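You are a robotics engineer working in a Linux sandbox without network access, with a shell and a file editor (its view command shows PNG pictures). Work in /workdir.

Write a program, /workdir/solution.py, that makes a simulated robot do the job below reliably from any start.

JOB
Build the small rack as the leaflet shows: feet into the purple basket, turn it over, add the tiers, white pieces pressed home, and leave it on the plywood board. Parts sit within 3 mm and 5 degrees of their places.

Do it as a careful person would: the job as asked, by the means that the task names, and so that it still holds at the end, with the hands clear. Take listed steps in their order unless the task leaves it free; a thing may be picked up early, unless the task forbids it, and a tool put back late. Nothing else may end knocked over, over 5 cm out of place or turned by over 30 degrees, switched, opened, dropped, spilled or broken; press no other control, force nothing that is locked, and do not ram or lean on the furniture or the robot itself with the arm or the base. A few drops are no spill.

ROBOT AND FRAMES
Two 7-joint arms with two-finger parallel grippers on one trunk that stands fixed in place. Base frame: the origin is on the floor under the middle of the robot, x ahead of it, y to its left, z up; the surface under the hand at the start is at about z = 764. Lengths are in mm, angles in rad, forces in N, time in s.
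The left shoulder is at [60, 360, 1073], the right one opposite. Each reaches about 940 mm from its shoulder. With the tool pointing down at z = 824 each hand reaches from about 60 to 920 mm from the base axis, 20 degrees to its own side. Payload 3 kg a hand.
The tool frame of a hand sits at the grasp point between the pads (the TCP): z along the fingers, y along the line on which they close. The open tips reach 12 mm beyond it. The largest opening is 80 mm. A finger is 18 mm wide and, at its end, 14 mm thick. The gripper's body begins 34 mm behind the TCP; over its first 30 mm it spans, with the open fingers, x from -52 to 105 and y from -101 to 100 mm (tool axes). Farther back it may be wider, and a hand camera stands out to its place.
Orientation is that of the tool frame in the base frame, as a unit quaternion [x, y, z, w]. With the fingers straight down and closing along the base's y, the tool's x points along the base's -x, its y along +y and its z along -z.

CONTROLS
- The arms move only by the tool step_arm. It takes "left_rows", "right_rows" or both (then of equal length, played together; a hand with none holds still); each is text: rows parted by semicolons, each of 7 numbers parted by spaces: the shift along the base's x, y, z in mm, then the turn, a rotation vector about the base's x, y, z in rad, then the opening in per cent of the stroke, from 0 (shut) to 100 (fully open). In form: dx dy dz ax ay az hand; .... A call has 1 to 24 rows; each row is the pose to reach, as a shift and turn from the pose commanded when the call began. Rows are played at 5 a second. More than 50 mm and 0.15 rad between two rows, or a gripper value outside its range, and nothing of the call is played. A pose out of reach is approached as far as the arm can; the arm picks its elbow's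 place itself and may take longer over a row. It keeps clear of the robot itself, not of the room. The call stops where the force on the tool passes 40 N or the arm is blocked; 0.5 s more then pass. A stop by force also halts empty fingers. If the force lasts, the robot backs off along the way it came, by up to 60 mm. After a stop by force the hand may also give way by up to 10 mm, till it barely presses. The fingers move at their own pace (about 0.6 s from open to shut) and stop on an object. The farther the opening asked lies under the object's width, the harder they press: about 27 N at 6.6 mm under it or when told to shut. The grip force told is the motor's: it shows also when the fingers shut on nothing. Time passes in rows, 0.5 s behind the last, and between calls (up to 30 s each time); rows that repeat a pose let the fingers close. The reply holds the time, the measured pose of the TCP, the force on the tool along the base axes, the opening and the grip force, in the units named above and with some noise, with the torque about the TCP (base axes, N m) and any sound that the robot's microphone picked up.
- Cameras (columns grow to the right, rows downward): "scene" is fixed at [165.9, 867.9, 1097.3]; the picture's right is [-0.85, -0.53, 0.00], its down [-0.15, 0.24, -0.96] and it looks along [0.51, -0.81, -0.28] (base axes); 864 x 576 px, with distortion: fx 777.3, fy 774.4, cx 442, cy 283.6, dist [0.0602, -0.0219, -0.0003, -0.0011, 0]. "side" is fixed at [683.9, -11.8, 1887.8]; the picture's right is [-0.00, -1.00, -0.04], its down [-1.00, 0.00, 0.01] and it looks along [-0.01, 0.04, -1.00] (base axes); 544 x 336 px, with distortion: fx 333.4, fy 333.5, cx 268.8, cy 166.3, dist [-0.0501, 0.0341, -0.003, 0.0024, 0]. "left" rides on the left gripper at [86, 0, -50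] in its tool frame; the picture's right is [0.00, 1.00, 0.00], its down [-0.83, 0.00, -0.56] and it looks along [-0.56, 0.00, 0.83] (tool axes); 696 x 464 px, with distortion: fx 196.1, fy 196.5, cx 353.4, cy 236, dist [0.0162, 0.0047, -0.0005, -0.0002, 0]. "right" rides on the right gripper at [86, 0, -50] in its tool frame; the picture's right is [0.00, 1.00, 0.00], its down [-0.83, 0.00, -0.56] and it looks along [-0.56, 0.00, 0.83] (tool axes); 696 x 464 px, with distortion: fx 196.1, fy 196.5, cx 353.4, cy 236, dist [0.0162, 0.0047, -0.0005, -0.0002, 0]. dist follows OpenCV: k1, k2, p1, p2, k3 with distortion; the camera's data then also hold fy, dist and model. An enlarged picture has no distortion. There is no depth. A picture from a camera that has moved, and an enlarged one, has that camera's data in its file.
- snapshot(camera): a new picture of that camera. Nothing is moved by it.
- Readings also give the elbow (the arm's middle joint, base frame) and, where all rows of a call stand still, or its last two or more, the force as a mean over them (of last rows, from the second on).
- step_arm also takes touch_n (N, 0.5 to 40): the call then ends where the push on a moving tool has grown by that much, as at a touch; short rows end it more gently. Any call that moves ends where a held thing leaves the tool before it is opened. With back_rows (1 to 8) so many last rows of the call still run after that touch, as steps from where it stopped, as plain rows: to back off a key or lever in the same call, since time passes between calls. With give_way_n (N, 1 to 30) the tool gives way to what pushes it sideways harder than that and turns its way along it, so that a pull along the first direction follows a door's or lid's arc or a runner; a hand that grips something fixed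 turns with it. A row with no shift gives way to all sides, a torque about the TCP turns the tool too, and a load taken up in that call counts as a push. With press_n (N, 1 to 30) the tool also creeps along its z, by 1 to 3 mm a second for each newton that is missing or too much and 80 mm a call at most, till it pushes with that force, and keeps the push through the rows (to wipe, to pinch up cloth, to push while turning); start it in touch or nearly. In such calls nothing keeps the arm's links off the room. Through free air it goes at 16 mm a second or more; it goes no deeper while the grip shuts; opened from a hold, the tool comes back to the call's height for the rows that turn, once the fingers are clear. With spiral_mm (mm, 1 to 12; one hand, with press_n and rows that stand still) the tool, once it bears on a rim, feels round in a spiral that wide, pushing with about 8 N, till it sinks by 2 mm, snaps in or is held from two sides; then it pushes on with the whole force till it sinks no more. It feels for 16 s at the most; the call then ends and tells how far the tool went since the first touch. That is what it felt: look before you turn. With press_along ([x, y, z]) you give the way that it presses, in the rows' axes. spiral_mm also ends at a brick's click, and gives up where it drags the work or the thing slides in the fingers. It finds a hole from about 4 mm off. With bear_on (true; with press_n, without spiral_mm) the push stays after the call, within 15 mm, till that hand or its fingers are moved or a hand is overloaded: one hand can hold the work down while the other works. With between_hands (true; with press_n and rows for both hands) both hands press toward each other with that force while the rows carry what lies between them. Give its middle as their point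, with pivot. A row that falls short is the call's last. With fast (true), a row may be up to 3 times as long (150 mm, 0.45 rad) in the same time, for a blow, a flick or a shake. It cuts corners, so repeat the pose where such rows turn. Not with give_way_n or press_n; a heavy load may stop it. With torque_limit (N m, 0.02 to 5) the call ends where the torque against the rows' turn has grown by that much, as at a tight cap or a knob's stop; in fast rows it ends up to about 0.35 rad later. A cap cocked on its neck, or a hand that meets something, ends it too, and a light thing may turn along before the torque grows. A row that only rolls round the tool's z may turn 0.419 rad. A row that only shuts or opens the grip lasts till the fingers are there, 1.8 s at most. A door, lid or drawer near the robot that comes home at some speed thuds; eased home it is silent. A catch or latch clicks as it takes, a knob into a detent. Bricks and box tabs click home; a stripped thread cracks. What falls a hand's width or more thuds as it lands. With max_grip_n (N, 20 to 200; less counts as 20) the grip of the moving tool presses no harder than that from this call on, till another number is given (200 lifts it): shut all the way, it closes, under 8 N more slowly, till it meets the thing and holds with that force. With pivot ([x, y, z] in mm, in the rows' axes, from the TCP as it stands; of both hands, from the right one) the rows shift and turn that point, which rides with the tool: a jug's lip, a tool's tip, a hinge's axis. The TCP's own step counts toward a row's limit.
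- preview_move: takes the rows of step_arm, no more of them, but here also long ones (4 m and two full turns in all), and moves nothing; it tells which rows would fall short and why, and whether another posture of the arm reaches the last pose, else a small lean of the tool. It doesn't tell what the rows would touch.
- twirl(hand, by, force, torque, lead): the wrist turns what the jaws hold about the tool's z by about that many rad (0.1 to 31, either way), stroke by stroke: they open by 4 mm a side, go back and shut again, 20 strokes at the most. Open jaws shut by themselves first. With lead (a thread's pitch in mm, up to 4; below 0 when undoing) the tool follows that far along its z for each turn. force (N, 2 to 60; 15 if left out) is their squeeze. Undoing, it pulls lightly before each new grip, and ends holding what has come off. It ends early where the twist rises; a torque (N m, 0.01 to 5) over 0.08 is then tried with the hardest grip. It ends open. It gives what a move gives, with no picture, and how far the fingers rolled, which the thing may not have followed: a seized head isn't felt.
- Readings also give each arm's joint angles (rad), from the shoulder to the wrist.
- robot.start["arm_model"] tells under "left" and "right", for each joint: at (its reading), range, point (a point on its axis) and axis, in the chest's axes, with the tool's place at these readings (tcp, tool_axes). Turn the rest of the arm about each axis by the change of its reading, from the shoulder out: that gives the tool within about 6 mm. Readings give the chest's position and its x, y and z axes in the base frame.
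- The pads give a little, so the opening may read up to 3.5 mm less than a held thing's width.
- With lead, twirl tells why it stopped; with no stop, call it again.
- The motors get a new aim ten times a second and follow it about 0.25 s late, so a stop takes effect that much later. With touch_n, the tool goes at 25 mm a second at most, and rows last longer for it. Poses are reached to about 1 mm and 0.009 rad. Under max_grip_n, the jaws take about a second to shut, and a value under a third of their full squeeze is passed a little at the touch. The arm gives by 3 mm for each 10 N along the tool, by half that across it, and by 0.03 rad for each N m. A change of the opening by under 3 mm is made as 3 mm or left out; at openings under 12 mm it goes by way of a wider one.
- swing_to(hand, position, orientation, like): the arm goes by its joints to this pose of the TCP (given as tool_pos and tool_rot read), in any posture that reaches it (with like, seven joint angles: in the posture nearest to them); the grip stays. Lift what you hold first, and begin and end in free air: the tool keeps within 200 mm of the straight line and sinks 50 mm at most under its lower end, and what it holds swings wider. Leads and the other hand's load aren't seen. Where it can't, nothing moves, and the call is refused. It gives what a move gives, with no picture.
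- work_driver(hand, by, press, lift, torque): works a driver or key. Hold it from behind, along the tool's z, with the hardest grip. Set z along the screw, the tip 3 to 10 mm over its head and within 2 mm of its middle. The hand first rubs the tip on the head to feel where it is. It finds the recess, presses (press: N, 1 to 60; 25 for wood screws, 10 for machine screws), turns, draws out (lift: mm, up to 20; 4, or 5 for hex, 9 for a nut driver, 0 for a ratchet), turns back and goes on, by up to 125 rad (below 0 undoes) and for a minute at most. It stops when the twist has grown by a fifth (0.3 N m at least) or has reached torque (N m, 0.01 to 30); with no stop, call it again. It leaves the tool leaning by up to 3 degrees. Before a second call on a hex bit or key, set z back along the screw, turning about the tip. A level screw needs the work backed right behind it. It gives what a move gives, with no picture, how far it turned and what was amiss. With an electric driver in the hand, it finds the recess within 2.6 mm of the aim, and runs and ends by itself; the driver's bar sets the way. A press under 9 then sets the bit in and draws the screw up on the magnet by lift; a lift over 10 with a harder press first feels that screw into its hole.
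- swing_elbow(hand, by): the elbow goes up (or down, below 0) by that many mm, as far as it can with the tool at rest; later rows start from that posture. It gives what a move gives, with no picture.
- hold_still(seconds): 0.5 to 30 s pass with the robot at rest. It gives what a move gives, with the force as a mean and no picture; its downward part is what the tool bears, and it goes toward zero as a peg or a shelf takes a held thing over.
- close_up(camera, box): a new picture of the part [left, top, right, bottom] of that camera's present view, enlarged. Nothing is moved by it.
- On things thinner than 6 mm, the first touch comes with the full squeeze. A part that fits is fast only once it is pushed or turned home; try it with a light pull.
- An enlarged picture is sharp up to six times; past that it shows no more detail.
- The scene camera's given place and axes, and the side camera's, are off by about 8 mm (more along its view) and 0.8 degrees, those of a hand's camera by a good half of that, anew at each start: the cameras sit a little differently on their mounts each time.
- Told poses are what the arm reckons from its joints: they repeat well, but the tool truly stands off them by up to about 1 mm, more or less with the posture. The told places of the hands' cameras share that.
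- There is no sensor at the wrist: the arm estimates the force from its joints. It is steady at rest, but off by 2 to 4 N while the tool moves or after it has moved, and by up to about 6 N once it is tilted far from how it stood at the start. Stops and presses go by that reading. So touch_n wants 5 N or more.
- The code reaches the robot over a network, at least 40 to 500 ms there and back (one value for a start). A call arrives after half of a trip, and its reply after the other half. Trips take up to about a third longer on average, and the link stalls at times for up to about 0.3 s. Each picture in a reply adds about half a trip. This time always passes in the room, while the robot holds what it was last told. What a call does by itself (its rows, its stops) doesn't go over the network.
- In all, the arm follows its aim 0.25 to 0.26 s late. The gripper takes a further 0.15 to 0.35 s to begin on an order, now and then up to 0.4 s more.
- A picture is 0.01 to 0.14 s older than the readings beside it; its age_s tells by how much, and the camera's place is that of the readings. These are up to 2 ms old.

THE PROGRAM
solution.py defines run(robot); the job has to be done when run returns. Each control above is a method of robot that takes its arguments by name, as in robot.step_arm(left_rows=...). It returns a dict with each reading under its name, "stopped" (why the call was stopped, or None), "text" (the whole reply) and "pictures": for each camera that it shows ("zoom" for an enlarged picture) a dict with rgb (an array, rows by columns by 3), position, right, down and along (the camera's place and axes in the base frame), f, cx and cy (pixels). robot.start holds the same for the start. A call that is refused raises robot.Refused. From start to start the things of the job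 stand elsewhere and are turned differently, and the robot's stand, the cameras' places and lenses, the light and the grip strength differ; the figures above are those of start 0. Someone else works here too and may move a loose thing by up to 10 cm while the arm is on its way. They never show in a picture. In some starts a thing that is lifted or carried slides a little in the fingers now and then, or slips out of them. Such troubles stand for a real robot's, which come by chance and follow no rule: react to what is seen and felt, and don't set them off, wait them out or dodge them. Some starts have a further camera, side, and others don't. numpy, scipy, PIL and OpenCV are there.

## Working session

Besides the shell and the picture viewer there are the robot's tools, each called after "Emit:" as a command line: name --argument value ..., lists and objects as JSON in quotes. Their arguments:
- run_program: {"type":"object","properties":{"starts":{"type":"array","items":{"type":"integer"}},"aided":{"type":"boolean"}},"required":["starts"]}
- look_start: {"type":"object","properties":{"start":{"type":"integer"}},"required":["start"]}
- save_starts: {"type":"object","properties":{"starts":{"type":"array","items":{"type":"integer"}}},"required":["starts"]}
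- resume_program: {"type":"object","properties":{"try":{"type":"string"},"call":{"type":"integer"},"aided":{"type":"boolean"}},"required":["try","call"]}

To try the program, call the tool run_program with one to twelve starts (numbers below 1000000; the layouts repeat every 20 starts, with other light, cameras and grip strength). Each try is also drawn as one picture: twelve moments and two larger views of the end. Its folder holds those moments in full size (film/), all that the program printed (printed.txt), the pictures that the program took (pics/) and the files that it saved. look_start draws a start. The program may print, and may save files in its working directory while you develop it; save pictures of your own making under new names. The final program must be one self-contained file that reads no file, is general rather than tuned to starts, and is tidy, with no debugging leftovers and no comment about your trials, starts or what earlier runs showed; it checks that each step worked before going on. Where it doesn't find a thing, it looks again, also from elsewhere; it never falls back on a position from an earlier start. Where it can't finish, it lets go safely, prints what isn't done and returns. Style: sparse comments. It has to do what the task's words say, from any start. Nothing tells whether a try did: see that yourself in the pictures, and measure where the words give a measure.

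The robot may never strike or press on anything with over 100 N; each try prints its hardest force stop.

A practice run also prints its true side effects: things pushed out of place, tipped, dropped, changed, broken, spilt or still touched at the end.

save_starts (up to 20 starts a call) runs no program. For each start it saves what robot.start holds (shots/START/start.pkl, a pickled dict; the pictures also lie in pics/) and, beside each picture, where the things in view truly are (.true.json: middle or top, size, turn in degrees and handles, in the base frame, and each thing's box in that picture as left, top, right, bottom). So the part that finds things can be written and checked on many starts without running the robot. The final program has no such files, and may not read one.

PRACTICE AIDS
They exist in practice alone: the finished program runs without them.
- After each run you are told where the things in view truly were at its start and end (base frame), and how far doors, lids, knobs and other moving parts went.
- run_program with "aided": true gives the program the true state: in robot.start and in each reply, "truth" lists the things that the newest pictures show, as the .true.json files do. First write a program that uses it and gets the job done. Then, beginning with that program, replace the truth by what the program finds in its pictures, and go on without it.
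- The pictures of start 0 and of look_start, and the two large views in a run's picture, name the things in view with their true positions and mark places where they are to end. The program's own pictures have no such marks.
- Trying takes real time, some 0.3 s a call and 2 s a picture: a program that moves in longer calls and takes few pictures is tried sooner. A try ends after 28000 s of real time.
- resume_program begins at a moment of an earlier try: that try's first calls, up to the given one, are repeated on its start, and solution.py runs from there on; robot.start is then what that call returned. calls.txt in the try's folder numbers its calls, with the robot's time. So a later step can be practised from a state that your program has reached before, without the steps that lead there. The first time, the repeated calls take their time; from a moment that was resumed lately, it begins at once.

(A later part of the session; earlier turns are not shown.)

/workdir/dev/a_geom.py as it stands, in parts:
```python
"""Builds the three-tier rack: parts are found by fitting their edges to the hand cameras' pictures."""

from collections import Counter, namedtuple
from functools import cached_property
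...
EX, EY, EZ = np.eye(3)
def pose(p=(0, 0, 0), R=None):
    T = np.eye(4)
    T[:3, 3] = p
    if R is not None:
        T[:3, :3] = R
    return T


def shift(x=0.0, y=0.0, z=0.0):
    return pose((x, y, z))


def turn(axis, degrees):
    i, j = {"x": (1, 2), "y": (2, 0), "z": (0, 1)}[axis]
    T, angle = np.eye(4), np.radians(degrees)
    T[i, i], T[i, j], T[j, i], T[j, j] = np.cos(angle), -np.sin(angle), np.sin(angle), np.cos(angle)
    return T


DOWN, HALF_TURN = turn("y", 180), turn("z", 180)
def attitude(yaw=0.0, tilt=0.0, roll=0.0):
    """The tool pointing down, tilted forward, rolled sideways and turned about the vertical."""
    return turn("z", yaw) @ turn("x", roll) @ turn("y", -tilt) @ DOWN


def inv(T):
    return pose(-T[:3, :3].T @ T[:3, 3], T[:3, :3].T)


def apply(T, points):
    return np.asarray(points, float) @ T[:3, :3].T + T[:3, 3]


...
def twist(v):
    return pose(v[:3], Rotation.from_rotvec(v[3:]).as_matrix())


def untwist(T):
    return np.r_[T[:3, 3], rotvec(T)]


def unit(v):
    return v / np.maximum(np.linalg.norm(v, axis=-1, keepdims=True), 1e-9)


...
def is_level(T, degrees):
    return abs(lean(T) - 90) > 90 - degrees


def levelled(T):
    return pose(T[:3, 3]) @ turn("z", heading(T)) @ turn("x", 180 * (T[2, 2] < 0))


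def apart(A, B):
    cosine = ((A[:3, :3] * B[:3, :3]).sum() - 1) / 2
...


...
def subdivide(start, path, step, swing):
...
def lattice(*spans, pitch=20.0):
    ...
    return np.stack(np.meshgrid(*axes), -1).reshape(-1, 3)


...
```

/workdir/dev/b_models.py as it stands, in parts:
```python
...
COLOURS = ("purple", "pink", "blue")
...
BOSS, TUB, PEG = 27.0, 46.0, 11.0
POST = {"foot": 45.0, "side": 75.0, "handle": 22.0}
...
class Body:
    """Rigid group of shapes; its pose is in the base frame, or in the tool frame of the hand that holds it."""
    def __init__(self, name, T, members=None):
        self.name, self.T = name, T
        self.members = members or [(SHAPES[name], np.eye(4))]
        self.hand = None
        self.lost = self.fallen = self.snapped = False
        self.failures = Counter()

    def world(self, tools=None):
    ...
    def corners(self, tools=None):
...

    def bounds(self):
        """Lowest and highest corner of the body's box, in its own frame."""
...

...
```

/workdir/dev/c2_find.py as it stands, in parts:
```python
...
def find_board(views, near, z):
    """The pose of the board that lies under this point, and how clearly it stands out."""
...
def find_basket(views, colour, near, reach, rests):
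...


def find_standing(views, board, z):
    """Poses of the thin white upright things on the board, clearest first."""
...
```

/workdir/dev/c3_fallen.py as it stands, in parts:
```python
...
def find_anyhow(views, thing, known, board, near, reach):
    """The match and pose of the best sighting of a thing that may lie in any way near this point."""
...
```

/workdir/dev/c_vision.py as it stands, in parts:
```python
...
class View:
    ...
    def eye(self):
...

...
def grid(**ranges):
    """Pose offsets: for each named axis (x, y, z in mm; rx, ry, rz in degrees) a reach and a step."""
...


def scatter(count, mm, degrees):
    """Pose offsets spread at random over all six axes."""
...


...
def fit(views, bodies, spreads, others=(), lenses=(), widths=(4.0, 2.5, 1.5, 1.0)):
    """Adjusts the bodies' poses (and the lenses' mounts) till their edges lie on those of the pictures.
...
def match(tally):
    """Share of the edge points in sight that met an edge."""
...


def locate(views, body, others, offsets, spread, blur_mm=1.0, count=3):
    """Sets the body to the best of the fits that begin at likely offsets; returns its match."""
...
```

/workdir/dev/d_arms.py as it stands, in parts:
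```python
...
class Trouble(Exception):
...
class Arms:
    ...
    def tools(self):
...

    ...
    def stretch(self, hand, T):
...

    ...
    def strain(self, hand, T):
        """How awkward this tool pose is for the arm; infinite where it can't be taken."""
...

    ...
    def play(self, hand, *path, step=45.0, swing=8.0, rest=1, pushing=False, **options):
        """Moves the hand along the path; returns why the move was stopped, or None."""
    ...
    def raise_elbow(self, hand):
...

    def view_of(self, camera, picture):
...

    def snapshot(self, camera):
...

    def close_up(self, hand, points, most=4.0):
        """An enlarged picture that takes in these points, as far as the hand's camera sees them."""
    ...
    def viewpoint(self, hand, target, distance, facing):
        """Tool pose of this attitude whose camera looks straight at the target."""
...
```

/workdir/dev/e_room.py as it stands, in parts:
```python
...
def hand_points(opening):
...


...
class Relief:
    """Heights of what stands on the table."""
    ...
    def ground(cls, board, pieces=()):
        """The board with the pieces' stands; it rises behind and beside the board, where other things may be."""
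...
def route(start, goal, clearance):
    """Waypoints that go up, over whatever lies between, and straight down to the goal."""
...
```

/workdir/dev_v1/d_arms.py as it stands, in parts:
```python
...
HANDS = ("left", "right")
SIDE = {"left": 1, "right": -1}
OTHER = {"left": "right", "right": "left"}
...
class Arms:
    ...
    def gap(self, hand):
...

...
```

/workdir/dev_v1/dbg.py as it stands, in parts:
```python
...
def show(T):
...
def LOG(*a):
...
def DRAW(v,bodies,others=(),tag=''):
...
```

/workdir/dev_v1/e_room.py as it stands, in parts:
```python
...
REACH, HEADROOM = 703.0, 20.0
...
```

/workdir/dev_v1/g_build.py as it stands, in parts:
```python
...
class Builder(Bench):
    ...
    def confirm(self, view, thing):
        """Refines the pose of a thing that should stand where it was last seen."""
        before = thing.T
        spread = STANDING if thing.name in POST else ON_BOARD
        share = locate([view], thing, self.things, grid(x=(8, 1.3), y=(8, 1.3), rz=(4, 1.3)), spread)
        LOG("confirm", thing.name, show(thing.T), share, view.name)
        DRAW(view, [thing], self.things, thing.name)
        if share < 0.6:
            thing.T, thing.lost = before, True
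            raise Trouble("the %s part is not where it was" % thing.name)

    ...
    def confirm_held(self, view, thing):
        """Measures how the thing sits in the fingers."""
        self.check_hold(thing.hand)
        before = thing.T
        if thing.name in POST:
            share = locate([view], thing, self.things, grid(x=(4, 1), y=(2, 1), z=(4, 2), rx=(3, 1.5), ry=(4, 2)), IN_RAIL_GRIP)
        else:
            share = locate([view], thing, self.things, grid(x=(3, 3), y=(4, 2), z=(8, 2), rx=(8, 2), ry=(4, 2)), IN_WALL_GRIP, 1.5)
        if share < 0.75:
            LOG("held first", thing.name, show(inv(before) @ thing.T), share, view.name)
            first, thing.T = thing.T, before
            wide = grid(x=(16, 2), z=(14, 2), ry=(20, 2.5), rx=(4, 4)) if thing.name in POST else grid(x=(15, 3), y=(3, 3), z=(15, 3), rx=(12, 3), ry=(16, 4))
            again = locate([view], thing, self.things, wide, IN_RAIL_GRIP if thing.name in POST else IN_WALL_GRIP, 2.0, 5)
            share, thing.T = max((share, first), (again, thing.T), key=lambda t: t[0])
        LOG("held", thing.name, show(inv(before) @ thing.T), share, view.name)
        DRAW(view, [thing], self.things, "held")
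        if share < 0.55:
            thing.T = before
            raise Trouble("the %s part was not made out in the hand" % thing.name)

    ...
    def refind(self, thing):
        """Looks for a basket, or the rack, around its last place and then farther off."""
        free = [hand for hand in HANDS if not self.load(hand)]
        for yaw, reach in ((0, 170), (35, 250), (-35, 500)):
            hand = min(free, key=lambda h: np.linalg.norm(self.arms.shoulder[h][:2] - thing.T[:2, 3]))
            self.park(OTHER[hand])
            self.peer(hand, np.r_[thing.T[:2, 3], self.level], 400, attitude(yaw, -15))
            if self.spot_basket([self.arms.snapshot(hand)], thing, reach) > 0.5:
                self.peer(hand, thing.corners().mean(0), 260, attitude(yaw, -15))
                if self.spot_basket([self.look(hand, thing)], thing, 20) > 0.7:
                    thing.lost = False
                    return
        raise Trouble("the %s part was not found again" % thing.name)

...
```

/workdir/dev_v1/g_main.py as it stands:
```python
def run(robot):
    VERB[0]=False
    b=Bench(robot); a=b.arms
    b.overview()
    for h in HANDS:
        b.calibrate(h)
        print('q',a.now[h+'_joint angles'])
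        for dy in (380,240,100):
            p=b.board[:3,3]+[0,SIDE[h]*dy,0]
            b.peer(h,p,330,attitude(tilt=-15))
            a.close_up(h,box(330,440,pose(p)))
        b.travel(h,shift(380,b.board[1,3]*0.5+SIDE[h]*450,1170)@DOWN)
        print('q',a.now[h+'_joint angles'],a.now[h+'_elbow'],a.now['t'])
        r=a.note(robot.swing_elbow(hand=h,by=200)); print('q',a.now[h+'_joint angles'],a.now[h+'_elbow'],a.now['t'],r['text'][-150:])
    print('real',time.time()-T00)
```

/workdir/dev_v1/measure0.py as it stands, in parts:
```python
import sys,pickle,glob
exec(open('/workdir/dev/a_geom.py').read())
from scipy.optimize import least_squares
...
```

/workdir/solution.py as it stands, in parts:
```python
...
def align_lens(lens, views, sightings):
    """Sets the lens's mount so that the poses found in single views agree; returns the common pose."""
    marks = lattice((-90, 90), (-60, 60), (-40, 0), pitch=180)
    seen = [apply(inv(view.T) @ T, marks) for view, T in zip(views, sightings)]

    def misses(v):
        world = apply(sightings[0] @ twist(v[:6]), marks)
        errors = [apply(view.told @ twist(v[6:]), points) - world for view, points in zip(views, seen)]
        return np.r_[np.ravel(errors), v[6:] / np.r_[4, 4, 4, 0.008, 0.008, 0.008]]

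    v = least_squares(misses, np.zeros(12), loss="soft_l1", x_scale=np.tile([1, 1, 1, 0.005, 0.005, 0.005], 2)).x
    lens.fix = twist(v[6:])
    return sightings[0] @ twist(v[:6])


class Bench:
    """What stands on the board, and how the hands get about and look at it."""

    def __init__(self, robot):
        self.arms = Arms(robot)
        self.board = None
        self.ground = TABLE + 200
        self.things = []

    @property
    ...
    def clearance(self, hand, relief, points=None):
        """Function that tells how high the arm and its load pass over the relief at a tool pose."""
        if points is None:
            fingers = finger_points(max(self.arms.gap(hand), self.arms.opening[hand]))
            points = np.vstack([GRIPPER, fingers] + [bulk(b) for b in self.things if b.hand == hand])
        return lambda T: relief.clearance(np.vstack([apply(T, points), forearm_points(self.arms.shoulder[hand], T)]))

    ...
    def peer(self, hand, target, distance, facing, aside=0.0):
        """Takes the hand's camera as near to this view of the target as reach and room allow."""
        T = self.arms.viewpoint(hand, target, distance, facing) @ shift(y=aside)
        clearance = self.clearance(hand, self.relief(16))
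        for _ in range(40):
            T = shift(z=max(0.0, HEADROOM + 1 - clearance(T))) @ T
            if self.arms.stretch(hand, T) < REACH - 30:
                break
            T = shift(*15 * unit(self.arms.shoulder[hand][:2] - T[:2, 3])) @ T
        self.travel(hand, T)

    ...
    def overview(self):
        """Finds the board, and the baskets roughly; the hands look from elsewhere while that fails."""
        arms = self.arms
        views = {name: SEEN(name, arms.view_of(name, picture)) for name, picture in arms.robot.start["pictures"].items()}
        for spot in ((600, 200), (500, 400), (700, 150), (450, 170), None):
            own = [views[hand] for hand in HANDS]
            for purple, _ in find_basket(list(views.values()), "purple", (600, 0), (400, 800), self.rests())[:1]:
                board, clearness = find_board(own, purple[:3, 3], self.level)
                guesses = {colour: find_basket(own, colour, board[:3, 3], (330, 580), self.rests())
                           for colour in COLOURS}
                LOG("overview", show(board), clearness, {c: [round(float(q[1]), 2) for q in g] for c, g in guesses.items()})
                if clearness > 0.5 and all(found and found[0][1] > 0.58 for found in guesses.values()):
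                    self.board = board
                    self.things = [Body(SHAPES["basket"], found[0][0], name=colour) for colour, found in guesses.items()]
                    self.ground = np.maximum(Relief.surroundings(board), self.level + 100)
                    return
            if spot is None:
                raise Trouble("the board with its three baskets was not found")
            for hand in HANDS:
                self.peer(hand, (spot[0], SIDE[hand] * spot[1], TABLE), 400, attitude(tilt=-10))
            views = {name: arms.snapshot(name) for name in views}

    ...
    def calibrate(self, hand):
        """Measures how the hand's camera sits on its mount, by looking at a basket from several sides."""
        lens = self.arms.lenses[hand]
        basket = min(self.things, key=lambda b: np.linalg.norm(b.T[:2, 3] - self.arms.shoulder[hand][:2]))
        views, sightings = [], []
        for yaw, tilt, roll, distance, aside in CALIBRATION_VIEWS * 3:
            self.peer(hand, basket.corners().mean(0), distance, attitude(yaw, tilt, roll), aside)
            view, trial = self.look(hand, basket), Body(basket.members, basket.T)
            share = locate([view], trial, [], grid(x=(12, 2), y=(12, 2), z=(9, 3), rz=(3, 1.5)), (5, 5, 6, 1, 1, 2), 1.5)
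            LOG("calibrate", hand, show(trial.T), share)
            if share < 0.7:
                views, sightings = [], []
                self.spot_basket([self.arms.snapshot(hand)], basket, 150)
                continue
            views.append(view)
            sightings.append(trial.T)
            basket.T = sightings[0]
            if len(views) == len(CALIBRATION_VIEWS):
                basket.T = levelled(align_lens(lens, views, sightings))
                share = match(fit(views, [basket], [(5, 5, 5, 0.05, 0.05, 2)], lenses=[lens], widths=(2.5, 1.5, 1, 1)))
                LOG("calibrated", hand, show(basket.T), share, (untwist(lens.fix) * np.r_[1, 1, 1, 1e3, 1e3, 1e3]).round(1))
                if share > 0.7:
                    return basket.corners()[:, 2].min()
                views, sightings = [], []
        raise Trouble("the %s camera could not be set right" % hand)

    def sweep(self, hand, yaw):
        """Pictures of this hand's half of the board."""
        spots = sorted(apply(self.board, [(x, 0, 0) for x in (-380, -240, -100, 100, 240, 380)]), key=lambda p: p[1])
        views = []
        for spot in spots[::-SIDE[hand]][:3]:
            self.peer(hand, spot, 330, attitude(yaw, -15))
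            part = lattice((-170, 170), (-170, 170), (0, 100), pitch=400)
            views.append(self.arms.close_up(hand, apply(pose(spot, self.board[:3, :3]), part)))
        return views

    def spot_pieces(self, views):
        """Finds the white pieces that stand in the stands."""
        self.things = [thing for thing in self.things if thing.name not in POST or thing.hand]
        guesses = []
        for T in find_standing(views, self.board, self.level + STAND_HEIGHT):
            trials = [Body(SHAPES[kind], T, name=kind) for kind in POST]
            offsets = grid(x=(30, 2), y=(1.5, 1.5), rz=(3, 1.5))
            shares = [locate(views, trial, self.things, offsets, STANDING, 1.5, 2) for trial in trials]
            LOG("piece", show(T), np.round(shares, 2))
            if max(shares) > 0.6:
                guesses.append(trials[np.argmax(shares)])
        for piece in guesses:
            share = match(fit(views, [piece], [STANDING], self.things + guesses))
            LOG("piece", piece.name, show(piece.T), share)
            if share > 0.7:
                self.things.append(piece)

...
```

```bash
cd /workdir/dev; cat > f_bench.py <<'EOF'


# ---------------------------------------------------------------- knowing where things are

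TABLE = 764.0
BOARD_THICKNESS, STAND_HEIGHT = 8.0, 12.0
PIECES = {"foot": 2, "side": 4, "handle": 2}
STANDING, ON_BOARD, RESTING = (4, 3, 1.5, 1, 0.5, 2), (4, 4, 1, 0.3, 0.3, 2), (5, 5, 6, 1, 1, 2)
GRIPPED = (4, 1.5, 4, 5, 5, 2)
# Views as yaw and tilt of the tool; for calibration also its roll, the distance and a shift sideways.
SEARCH_VIEWS, JOINT_VIEWS = [(-60, -5), (0, -25), (0, 8), (60, -5)], [(-50, 5), (50, 5)]
CALIBRATION_VIEWS = [(0, -10, 0, 330, 0), (0, -5, 0, 200, 0), (0, 12, 0, 250, -90), (55, -5, 0, 230, 0),
                     (15, -25, 20, 230, 0), (-15, -25, -20, 230, 0), (-55, -5, 0, 230, 0), (0, 0, 0, 240, 110)]


def align_lens(lens, views, sightings):
    """Sets the lens's mount so that the poses found in single views agree; returns the common pose."""
    marks = lattice((-90, 90), (-60, 60), (-40, 0), pitch=180)
    seen = [apply(inv(view.T) @ T, marks) for view, T in zip(views, sightings)]

    def misses(v):
        world = apply(sightings[0] @ twist(v[:6]), marks)
        errors = [apply(view.told @ twist(v[6:]), points) - world for view, points in zip(views, seen)]
        return np.r_[np.ravel(errors), v[6:] / np.r_[4, 4, 4, 0.008, 0.008, 0.008]]

    v = least_squares(misses, np.zeros(12), loss="soft_l1", x_scale=np.tile([1, 1, 1, 0.005, 0.005, 0.005], 2)).x
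    lens.fix = twist(v[6:])
    return sightings[0] @ twist(v[:6])


class Bench:
    """What stands on the board, and how the hands get about and look at it."""

    def __init__(self, robot):
        self.arms = Arms(robot)
        self.board, self.level, self.ground = None, TABLE + BOARD_THICKNESS, TABLE + 200
        self.things = []
        self.rng = np.random.default_rng(0)

    def named(self, name):
        return [thing for thing in self.things if thing.name == name]

    def besides(self, *things):
        return [thing for thing in self.things if thing not in things and not thing.lost]

    def load(self, hand):
        return next((thing for thing in self.things if thing.hand == hand), None)

    def nearest_hand(self, point):
        free = [hand for hand in HANDS if not self.load(hand)]
        return min(free, key=lambda hand: np.linalg.norm(self.arms.shoulder[hand] - point))

    def relief(self, margin, *skipped):
        return Relief(self.ground, [thing for thing in self.besides(*skipped) if not thing.hand], margin)

    def clearance(self, hand, relief, points=None):
        """Function that tells how high the arm and its load pass over the relief at a tool pose."""
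        if points is None:
            points, load = hand_points(max(self.arms.gap(hand), self.arms.opening[hand])), self.load(hand)
            if load:
                points = np.vstack([points, apply(load.T, lattice(*load.bounds().T))])

        def height(T):
            forearm = np.linspace(*self.arms.forearm(hand, T), 8)[:, None] + ARM_GIRTH
            return relief.clearance(np.vstack([apply(T, points), forearm.reshape(-1, 3)]))
        return height

    def travel(self, hand, goal):
        arms, clearance, stops = self.arms, self.clearance(hand, self.relief(16)), [goal]
        if any(arms.strain(hand, T) == np.inf for T in subdivide(arms.aim[hand], [goal], 80, 20)[:-1]):
            unwound = pose((arms.aim[hand] + goal)[:3, 3] / 2) @ DOWN
            stops.insert(0, shift(z=max(0.0, HEADROOM - clearance(unwound))) @ unwound)
            LOG("  unwound", hand)
        for stop in stops:
            stopped = arms.play(hand, *route(arms.aim[hand], stop, clearance))
            if stopped and SHORT in stopped:
                LOG("  short", hand)
                arms.raise_elbow(hand)
                stopped = arms.play(hand, *route(arms.aim[hand], stop, clearance))
            if stopped:
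                raise Trouble(stopped)

    def park(self, hand):
        middle = 0 if self.board is None else self.board[1, 3]
        spot = shift(380, 0.5 * middle + SIDE[hand] * 450, self.level + 400) @ DOWN
        if apart(self.arms.aim[hand], spot)[0] > 10:
            self.travel(hand, spot)
            self.arms.raise_elbow(hand)

    def peer(self, hand, target, distance, facing, aside=0.0):
        """Takes the hand's camera as near to this view of the target as reach and room allow."""
        T = self.arms.viewpoint(hand, target, distance, facing) @ shift(y=aside)
        clearance = self.clearance(hand, self.relief(16))
        for _ in range(40):
            T = shift(z=max(0.0, HEADROOM + 1 - clearance(T))) @ T
            if self.arms.stretch(hand, T) < REACH - 30:
                break
            T = shift(*15 * unit(self.arms.shoulder[hand][:2] - T[:2, 3])) @ T
        self.travel(hand, T)

    def look(self, hand, *bodies):
        return self.arms.close_up(hand, np.vstack([body.corners(self.arms.tools()) for body in bodies]))

    def scan(self, points, distance, facings):
        """Pictures of these points from several sides."""
        middle, views = (points.min(0) + points.max(0)) / 2, []
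        hand = self.nearest_hand(middle)
        self.park(OTHER[hand])
        self.arms.opening[hand] = 80
        for yaw, tilt in facings:
            self.peer(hand, middle + 0.1 * distance * EZ, distance, attitude(yaw + self.rng.uniform(-8, 8), tilt))
            views.append(self.arms.close_up(hand, points))
        return views

    def rests(self):
        return [shift(z=self.level + TUB), shift(z=self.level) @ turn("x", 180)]

    def overview(self):
        """Finds the board, and the baskets roughly; the hands look from elsewhere while that fails."""
        arms = self.arms
        views = {name: arms.view_of(name, picture) for name, picture in arms.robot.start["pictures"].items()}
        for spot in ((600, 200), (500, 400), (700, 150), (450, 170), None):
            own = [views[hand] for hand in HANDS]
            for purple, _ in find_basket(list(views.values()), "purple", (600, 0), (400, 800), self.rests())[:1]:
                board, clearness = find_board(own, purple[:3, 3], self.level)
                guesses = [find_basket(own, colour, board[:3, 3], (330, 580), self.rests()) for colour in COLOURS]
                LOG("overview", show(board), clearness, [[round(float(q[1]), 2) for q in g] for g in guesses])
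                if clearness > 0.5 and all(found and found[0][1] > 0.58 for found in guesses):
                    self.things = [Body(colour, found[0][0]) for colour, found in zip(COLOURS, guesses)]
                    self.board, self.ground = board, np.maximum(Relief.ground(board), self.level + 100)
                    return
            if spot is None:
                raise Trouble("the board with its three baskets was not found")
            for hand in HANDS:
                self.peer(hand, (spot[0], SIDE[hand] * spot[1], TABLE), 400, attitude(tilt=-10))
            views = {name: arms.snapshot(name) for name in views}

    def spot_basket(self, views, basket, near, reach):
        """The match and pose of a basket that rests on the board near this point, upright or not."""
        trials = [(0.0, basket.T)]
        for rest in self.rests():
            for T, _ in find_basket(views, basket.name, near, reach, [rest])[:1]:
                trial = Body(basket.name, T, basket.members)
                offsets = grid(x=(8, 2), y=(8, 2), z=(8, 4), rz=(4, 2))
                trials.append((locate(views, trial, [], offsets, RESTING, 1.5), trial.T))
        LOG("spot", basket.name, [(round(float(s), 2), show(T)) for s, T in trials[1:]])
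        return max(trials, key=lambda trial: trial[0])

    def calibrate(self, hand):
        """Measures how the hand's camera sits on its mount from views of a basket; returns the board's height."""
        lens, views, sightings = self.arms.lenses[hand], [], []
        basket = min(self.things, key=lambda thing: np.linalg.norm(thing.T[:2, 3] - self.arms.shoulder[hand][:2]))
        for yaw, tilt, roll, distance, aside in CALIBRATION_VIEWS * 3:
            self.peer(hand, basket.corners().mean(0), distance, attitude(yaw, tilt, roll), aside)
            view, trial = self.look(hand, basket), Body(basket.name, basket.T)
            share = locate([view], trial, [], grid(x=(12, 2), y=(12, 2), z=(9, 3), rz=(3, 1.5)), RESTING, 1.5)
            LOG("calibrate", hand, show(trial.T), share)
            if share < 0.65:
                views, sightings = [], []
                basket.T = self.spot_basket([self.arms.snapshot(hand)], basket, basket.middle(), 150)[1]
                continue
            views.append(view)
            sightings.append(trial.T)
            basket.T = sightings[0]
            if len(views) == len(CALIBRATION_VIEWS):
                basket.T = levelled(align_lens(lens, views, sightings))
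                share = match(fit(views, [basket], [(5, 5, 5, 0.05, 0.05, 2)], [], [lens], (2.5, 1.5, 1, 1)))
                LOG("calibrated", hand, show(basket.T), share, (untwist(lens.fix) * np.r_[1, 1, 1, 1e3, 1e3, 1e3]).round(1))
                if share > 0.68:
                    return basket.corners()[:, 2].min()
                views, sightings = [], []
        raise Trouble("the %s camera could not be set right" % hand)

    def sweep(self, hand, yaw):
        """Pictures of this hand's half of the board."""
        spots = apply(self.board, [(x, 0, 0) for x in (-380, -240, -100, 100, 240, 380)])
        part, views = lattice((-170, 170), (-170, 170), (0, 100), pitch=400), []
        for spot in sorted(spots, key=lambda spot: -SIDE[hand] * spot[1])[:3]:
            self.peer(hand, spot, 330, attitude(yaw, -15))
            views.append(self.arms.close_up(hand, apply(pose(spot, self.board[:3, :3]), part)))
        return views

    def spot_pieces(self, views):
        """Finds the white pieces that stand in the stands."""
        self.things, guesses = [thing for thing in self.things if thing.name in COLOURS], []
        for T in find_standing(views, self.board, self.level + STAND_HEIGHT):
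            trials, offsets = [Body(kind, T) for kind in POST], grid(x=(30, 2), y=(1.5, 1.5), rz=(3, 1.5))
            shares = [locate(views, trial, self.things, offsets, STANDING, 1.5, 2) for trial in trials]
            LOG("piece", show(T), np.round(shares, 2))
            if max(shares) > 0.55:
                guesses.append(trials[np.argmax(shares)])
        shares = {piece: match(fit(views, [piece], [STANDING], self.things + guesses)) for piece in guesses}
        LOG("pieces", [(piece.name, round(float(share), 2)) for piece, share in shares.items()])
        for piece in sorted(guesses, key=shares.get, reverse=True):
            if shares[piece] > 0.65 and len(self.named(piece.name)) < PIECES[piece.name]:
                self.things.append(piece)

    def survey(self):
        self.overview()
        views, levels = [], []
        for hand in HANDS:
            self.park(OTHER[hand])
            levels.append(self.calibrate(hand))
            views += self.sweep(hand, 0)
        self.level = self.board[2, 3] = np.mean(levels)
        for yaw in (25, -25, 10, None):
            for basket in self.things[:3]:
                share, basket.T = self.spot_basket(views, basket, basket.middle(), 150)
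                basket.lost = share < 0.6
            self.spot_pieces(views)
            if all(len(self.named(kind)) == count for kind, count in PIECES.items()):
                break
            if yaw is None:
                raise Trouble("not all white pieces were found")
            views = []
            for hand in HANDS:
                self.park(OTHER[hand])
                views += self.sweep(hand, yaw)
        self.board = find_board(views, self.board[:3, 3], self.level)[0]
        self.ground = Relief.ground(self.board, self.things[3:])
        LOG("board", show(self.board))

    def confirm(self, view, thing):
        """Refines the pose of a thing that should be where it was last seen."""
        before, spread = thing.T, FREE if thing.fallen else STANDING if thing.name in POST else ON_BOARD
        offsets = scatter(3000, 2.5, 2.5) if thing.fallen else grid(x=(8, 1.3), y=(8, 1.3), rz=(4, 1.3))
        share = locate([view], thing, self.things, offsets, spread)
        LOG("confirm", thing.name, show(thing.T), share, view.name)
        DRAW(view, [thing], self.things, thing.name)
        if share < 0.6:
            thing.T, thing.lost = before, True
            raise Trouble("the %s part is not where it was" % thing.name)

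    def confirm_held(self, view, thing):
        """Measures how the thing sits in the fingers."""
        members, trials = [(shape, thing.T @ place) for shape, place in thing.members], []
        for offsets, blur in ((grid(x=(4, 1.3), y=(1.5, 1.5), z=(4, 2), rx=(8, 1.6), ry=(4, 2)), 1.2),
                              (grid(x=(16, 2), z=(14, 2), rx=(9, 3), ry=(20, 2.5)), 2.0)):
            trial = Body(thing.name, np.eye(4), members)
            trial.hand = thing.hand
            trials.append((locate([view], trial, self.besides(thing), offsets, GRIPPED, blur, 4), trial.T))
            if trials[-1][0] > 0.75:
                break
        share, slide = max(trials, key=lambda trial: trial[0])
        LOG("held", thing.name, show(slide), [round(float(t[0]), 2) for t in trials], view.name)
        if share < 0.55:
            thing.lost = True
            raise Trouble("the %s part was not made out in the hand" % thing.name)
        thing.T = slide @ thing.T
        DRAW(view, [thing], self.things, "held")

    def sight(self, thing, near, distance, reach):
        """The match and pose of the thing in new pictures of the space around this point."""
        spans = (-reach, reach), (-reach, reach), (self.level, 2 * near[2] - self.level)
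        views = self.scan(lattice(*spans, pitch=500) + near * [1, 1, 0], distance, SEARCH_VIEWS)
        trials = [self.spot_basket(views, thing, near, reach) if thing.name in COLOURS else (0.0, thing.T)]
        if trials[0][0] < 0.8:
            trials.append(find_anyhow(views, thing, self.besides(thing), self.board, near, reach))
        share, T = max(trials, key=lambda trial: trial[0])
        LOG("sight", thing.name, show(T), share, views[0].name)
        DRAW(views[2], [Body(thing.name, T, thing.members)], self.besides(thing), "sight")
        return share, T

    def refind(self, thing):
        """Looks for a lost thing around its last place, and then all over the board."""
        last = np.r_[thing.middle()[:2], self.level + 40]
        spots = apply(self.board, [(x, 0, 40) for x in (-300, 0, 300)])
        for near in [last] + sorted(spots, key=lambda spot: np.linalg.norm(spot - last)):
            share, T = self.sight(thing, near, 330, 210)
            if share > 0.35:
                found = Body(thing.name, T, thing.members)
                share, T = self.sight(found, found.middle(), 210, 100) if False else self.sight(thing, found.middle(), 210, 100)
            if share > 0.62:
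                thing.lost, thing.fallen = False, thing.name in POST or not is_level(T, 3)
                thing.T = T if thing.fallen else levelled(T)
                return
        raise Trouble("the %s part was not found again" % thing.name)
EOF
python - <<'EOF'
import re
s=open('/workdir/dev/f_bench.py').read()
s=s.replace('''                found = Body(thing.name, T, thing.members)
                share, T = self.sight(found, found.middle(), 210, 100) if False else self.sight(thing, found.middle(), 210, 100)
''','''                share, T = self.sight(thing, apply(T, thing.bounds().mean(0)), 210, 100)
''')
open('/workdir/dev/f_bench.py','w').write(s)
s=open('/workdir/dev/b_models.py').read()
s=s.replace('''        self.hand = None
        self.lost = self.fallen = self.snapped = False
        self.failures = Counter()
''','''        self.hand = self.grip = self.step = None
        self.lost = self.fallen = self.jammed = False
''')
open('/workdir/dev/b_models.py','w').write(s)
s=open('/workdir/dev/a_geom.py').read()
s=s.replace('import Counter, namedtuple','import namedtuple')
open('/workdir/dev/a_geom.py','w').write(s)
EOF
```

```text
(no output)
```

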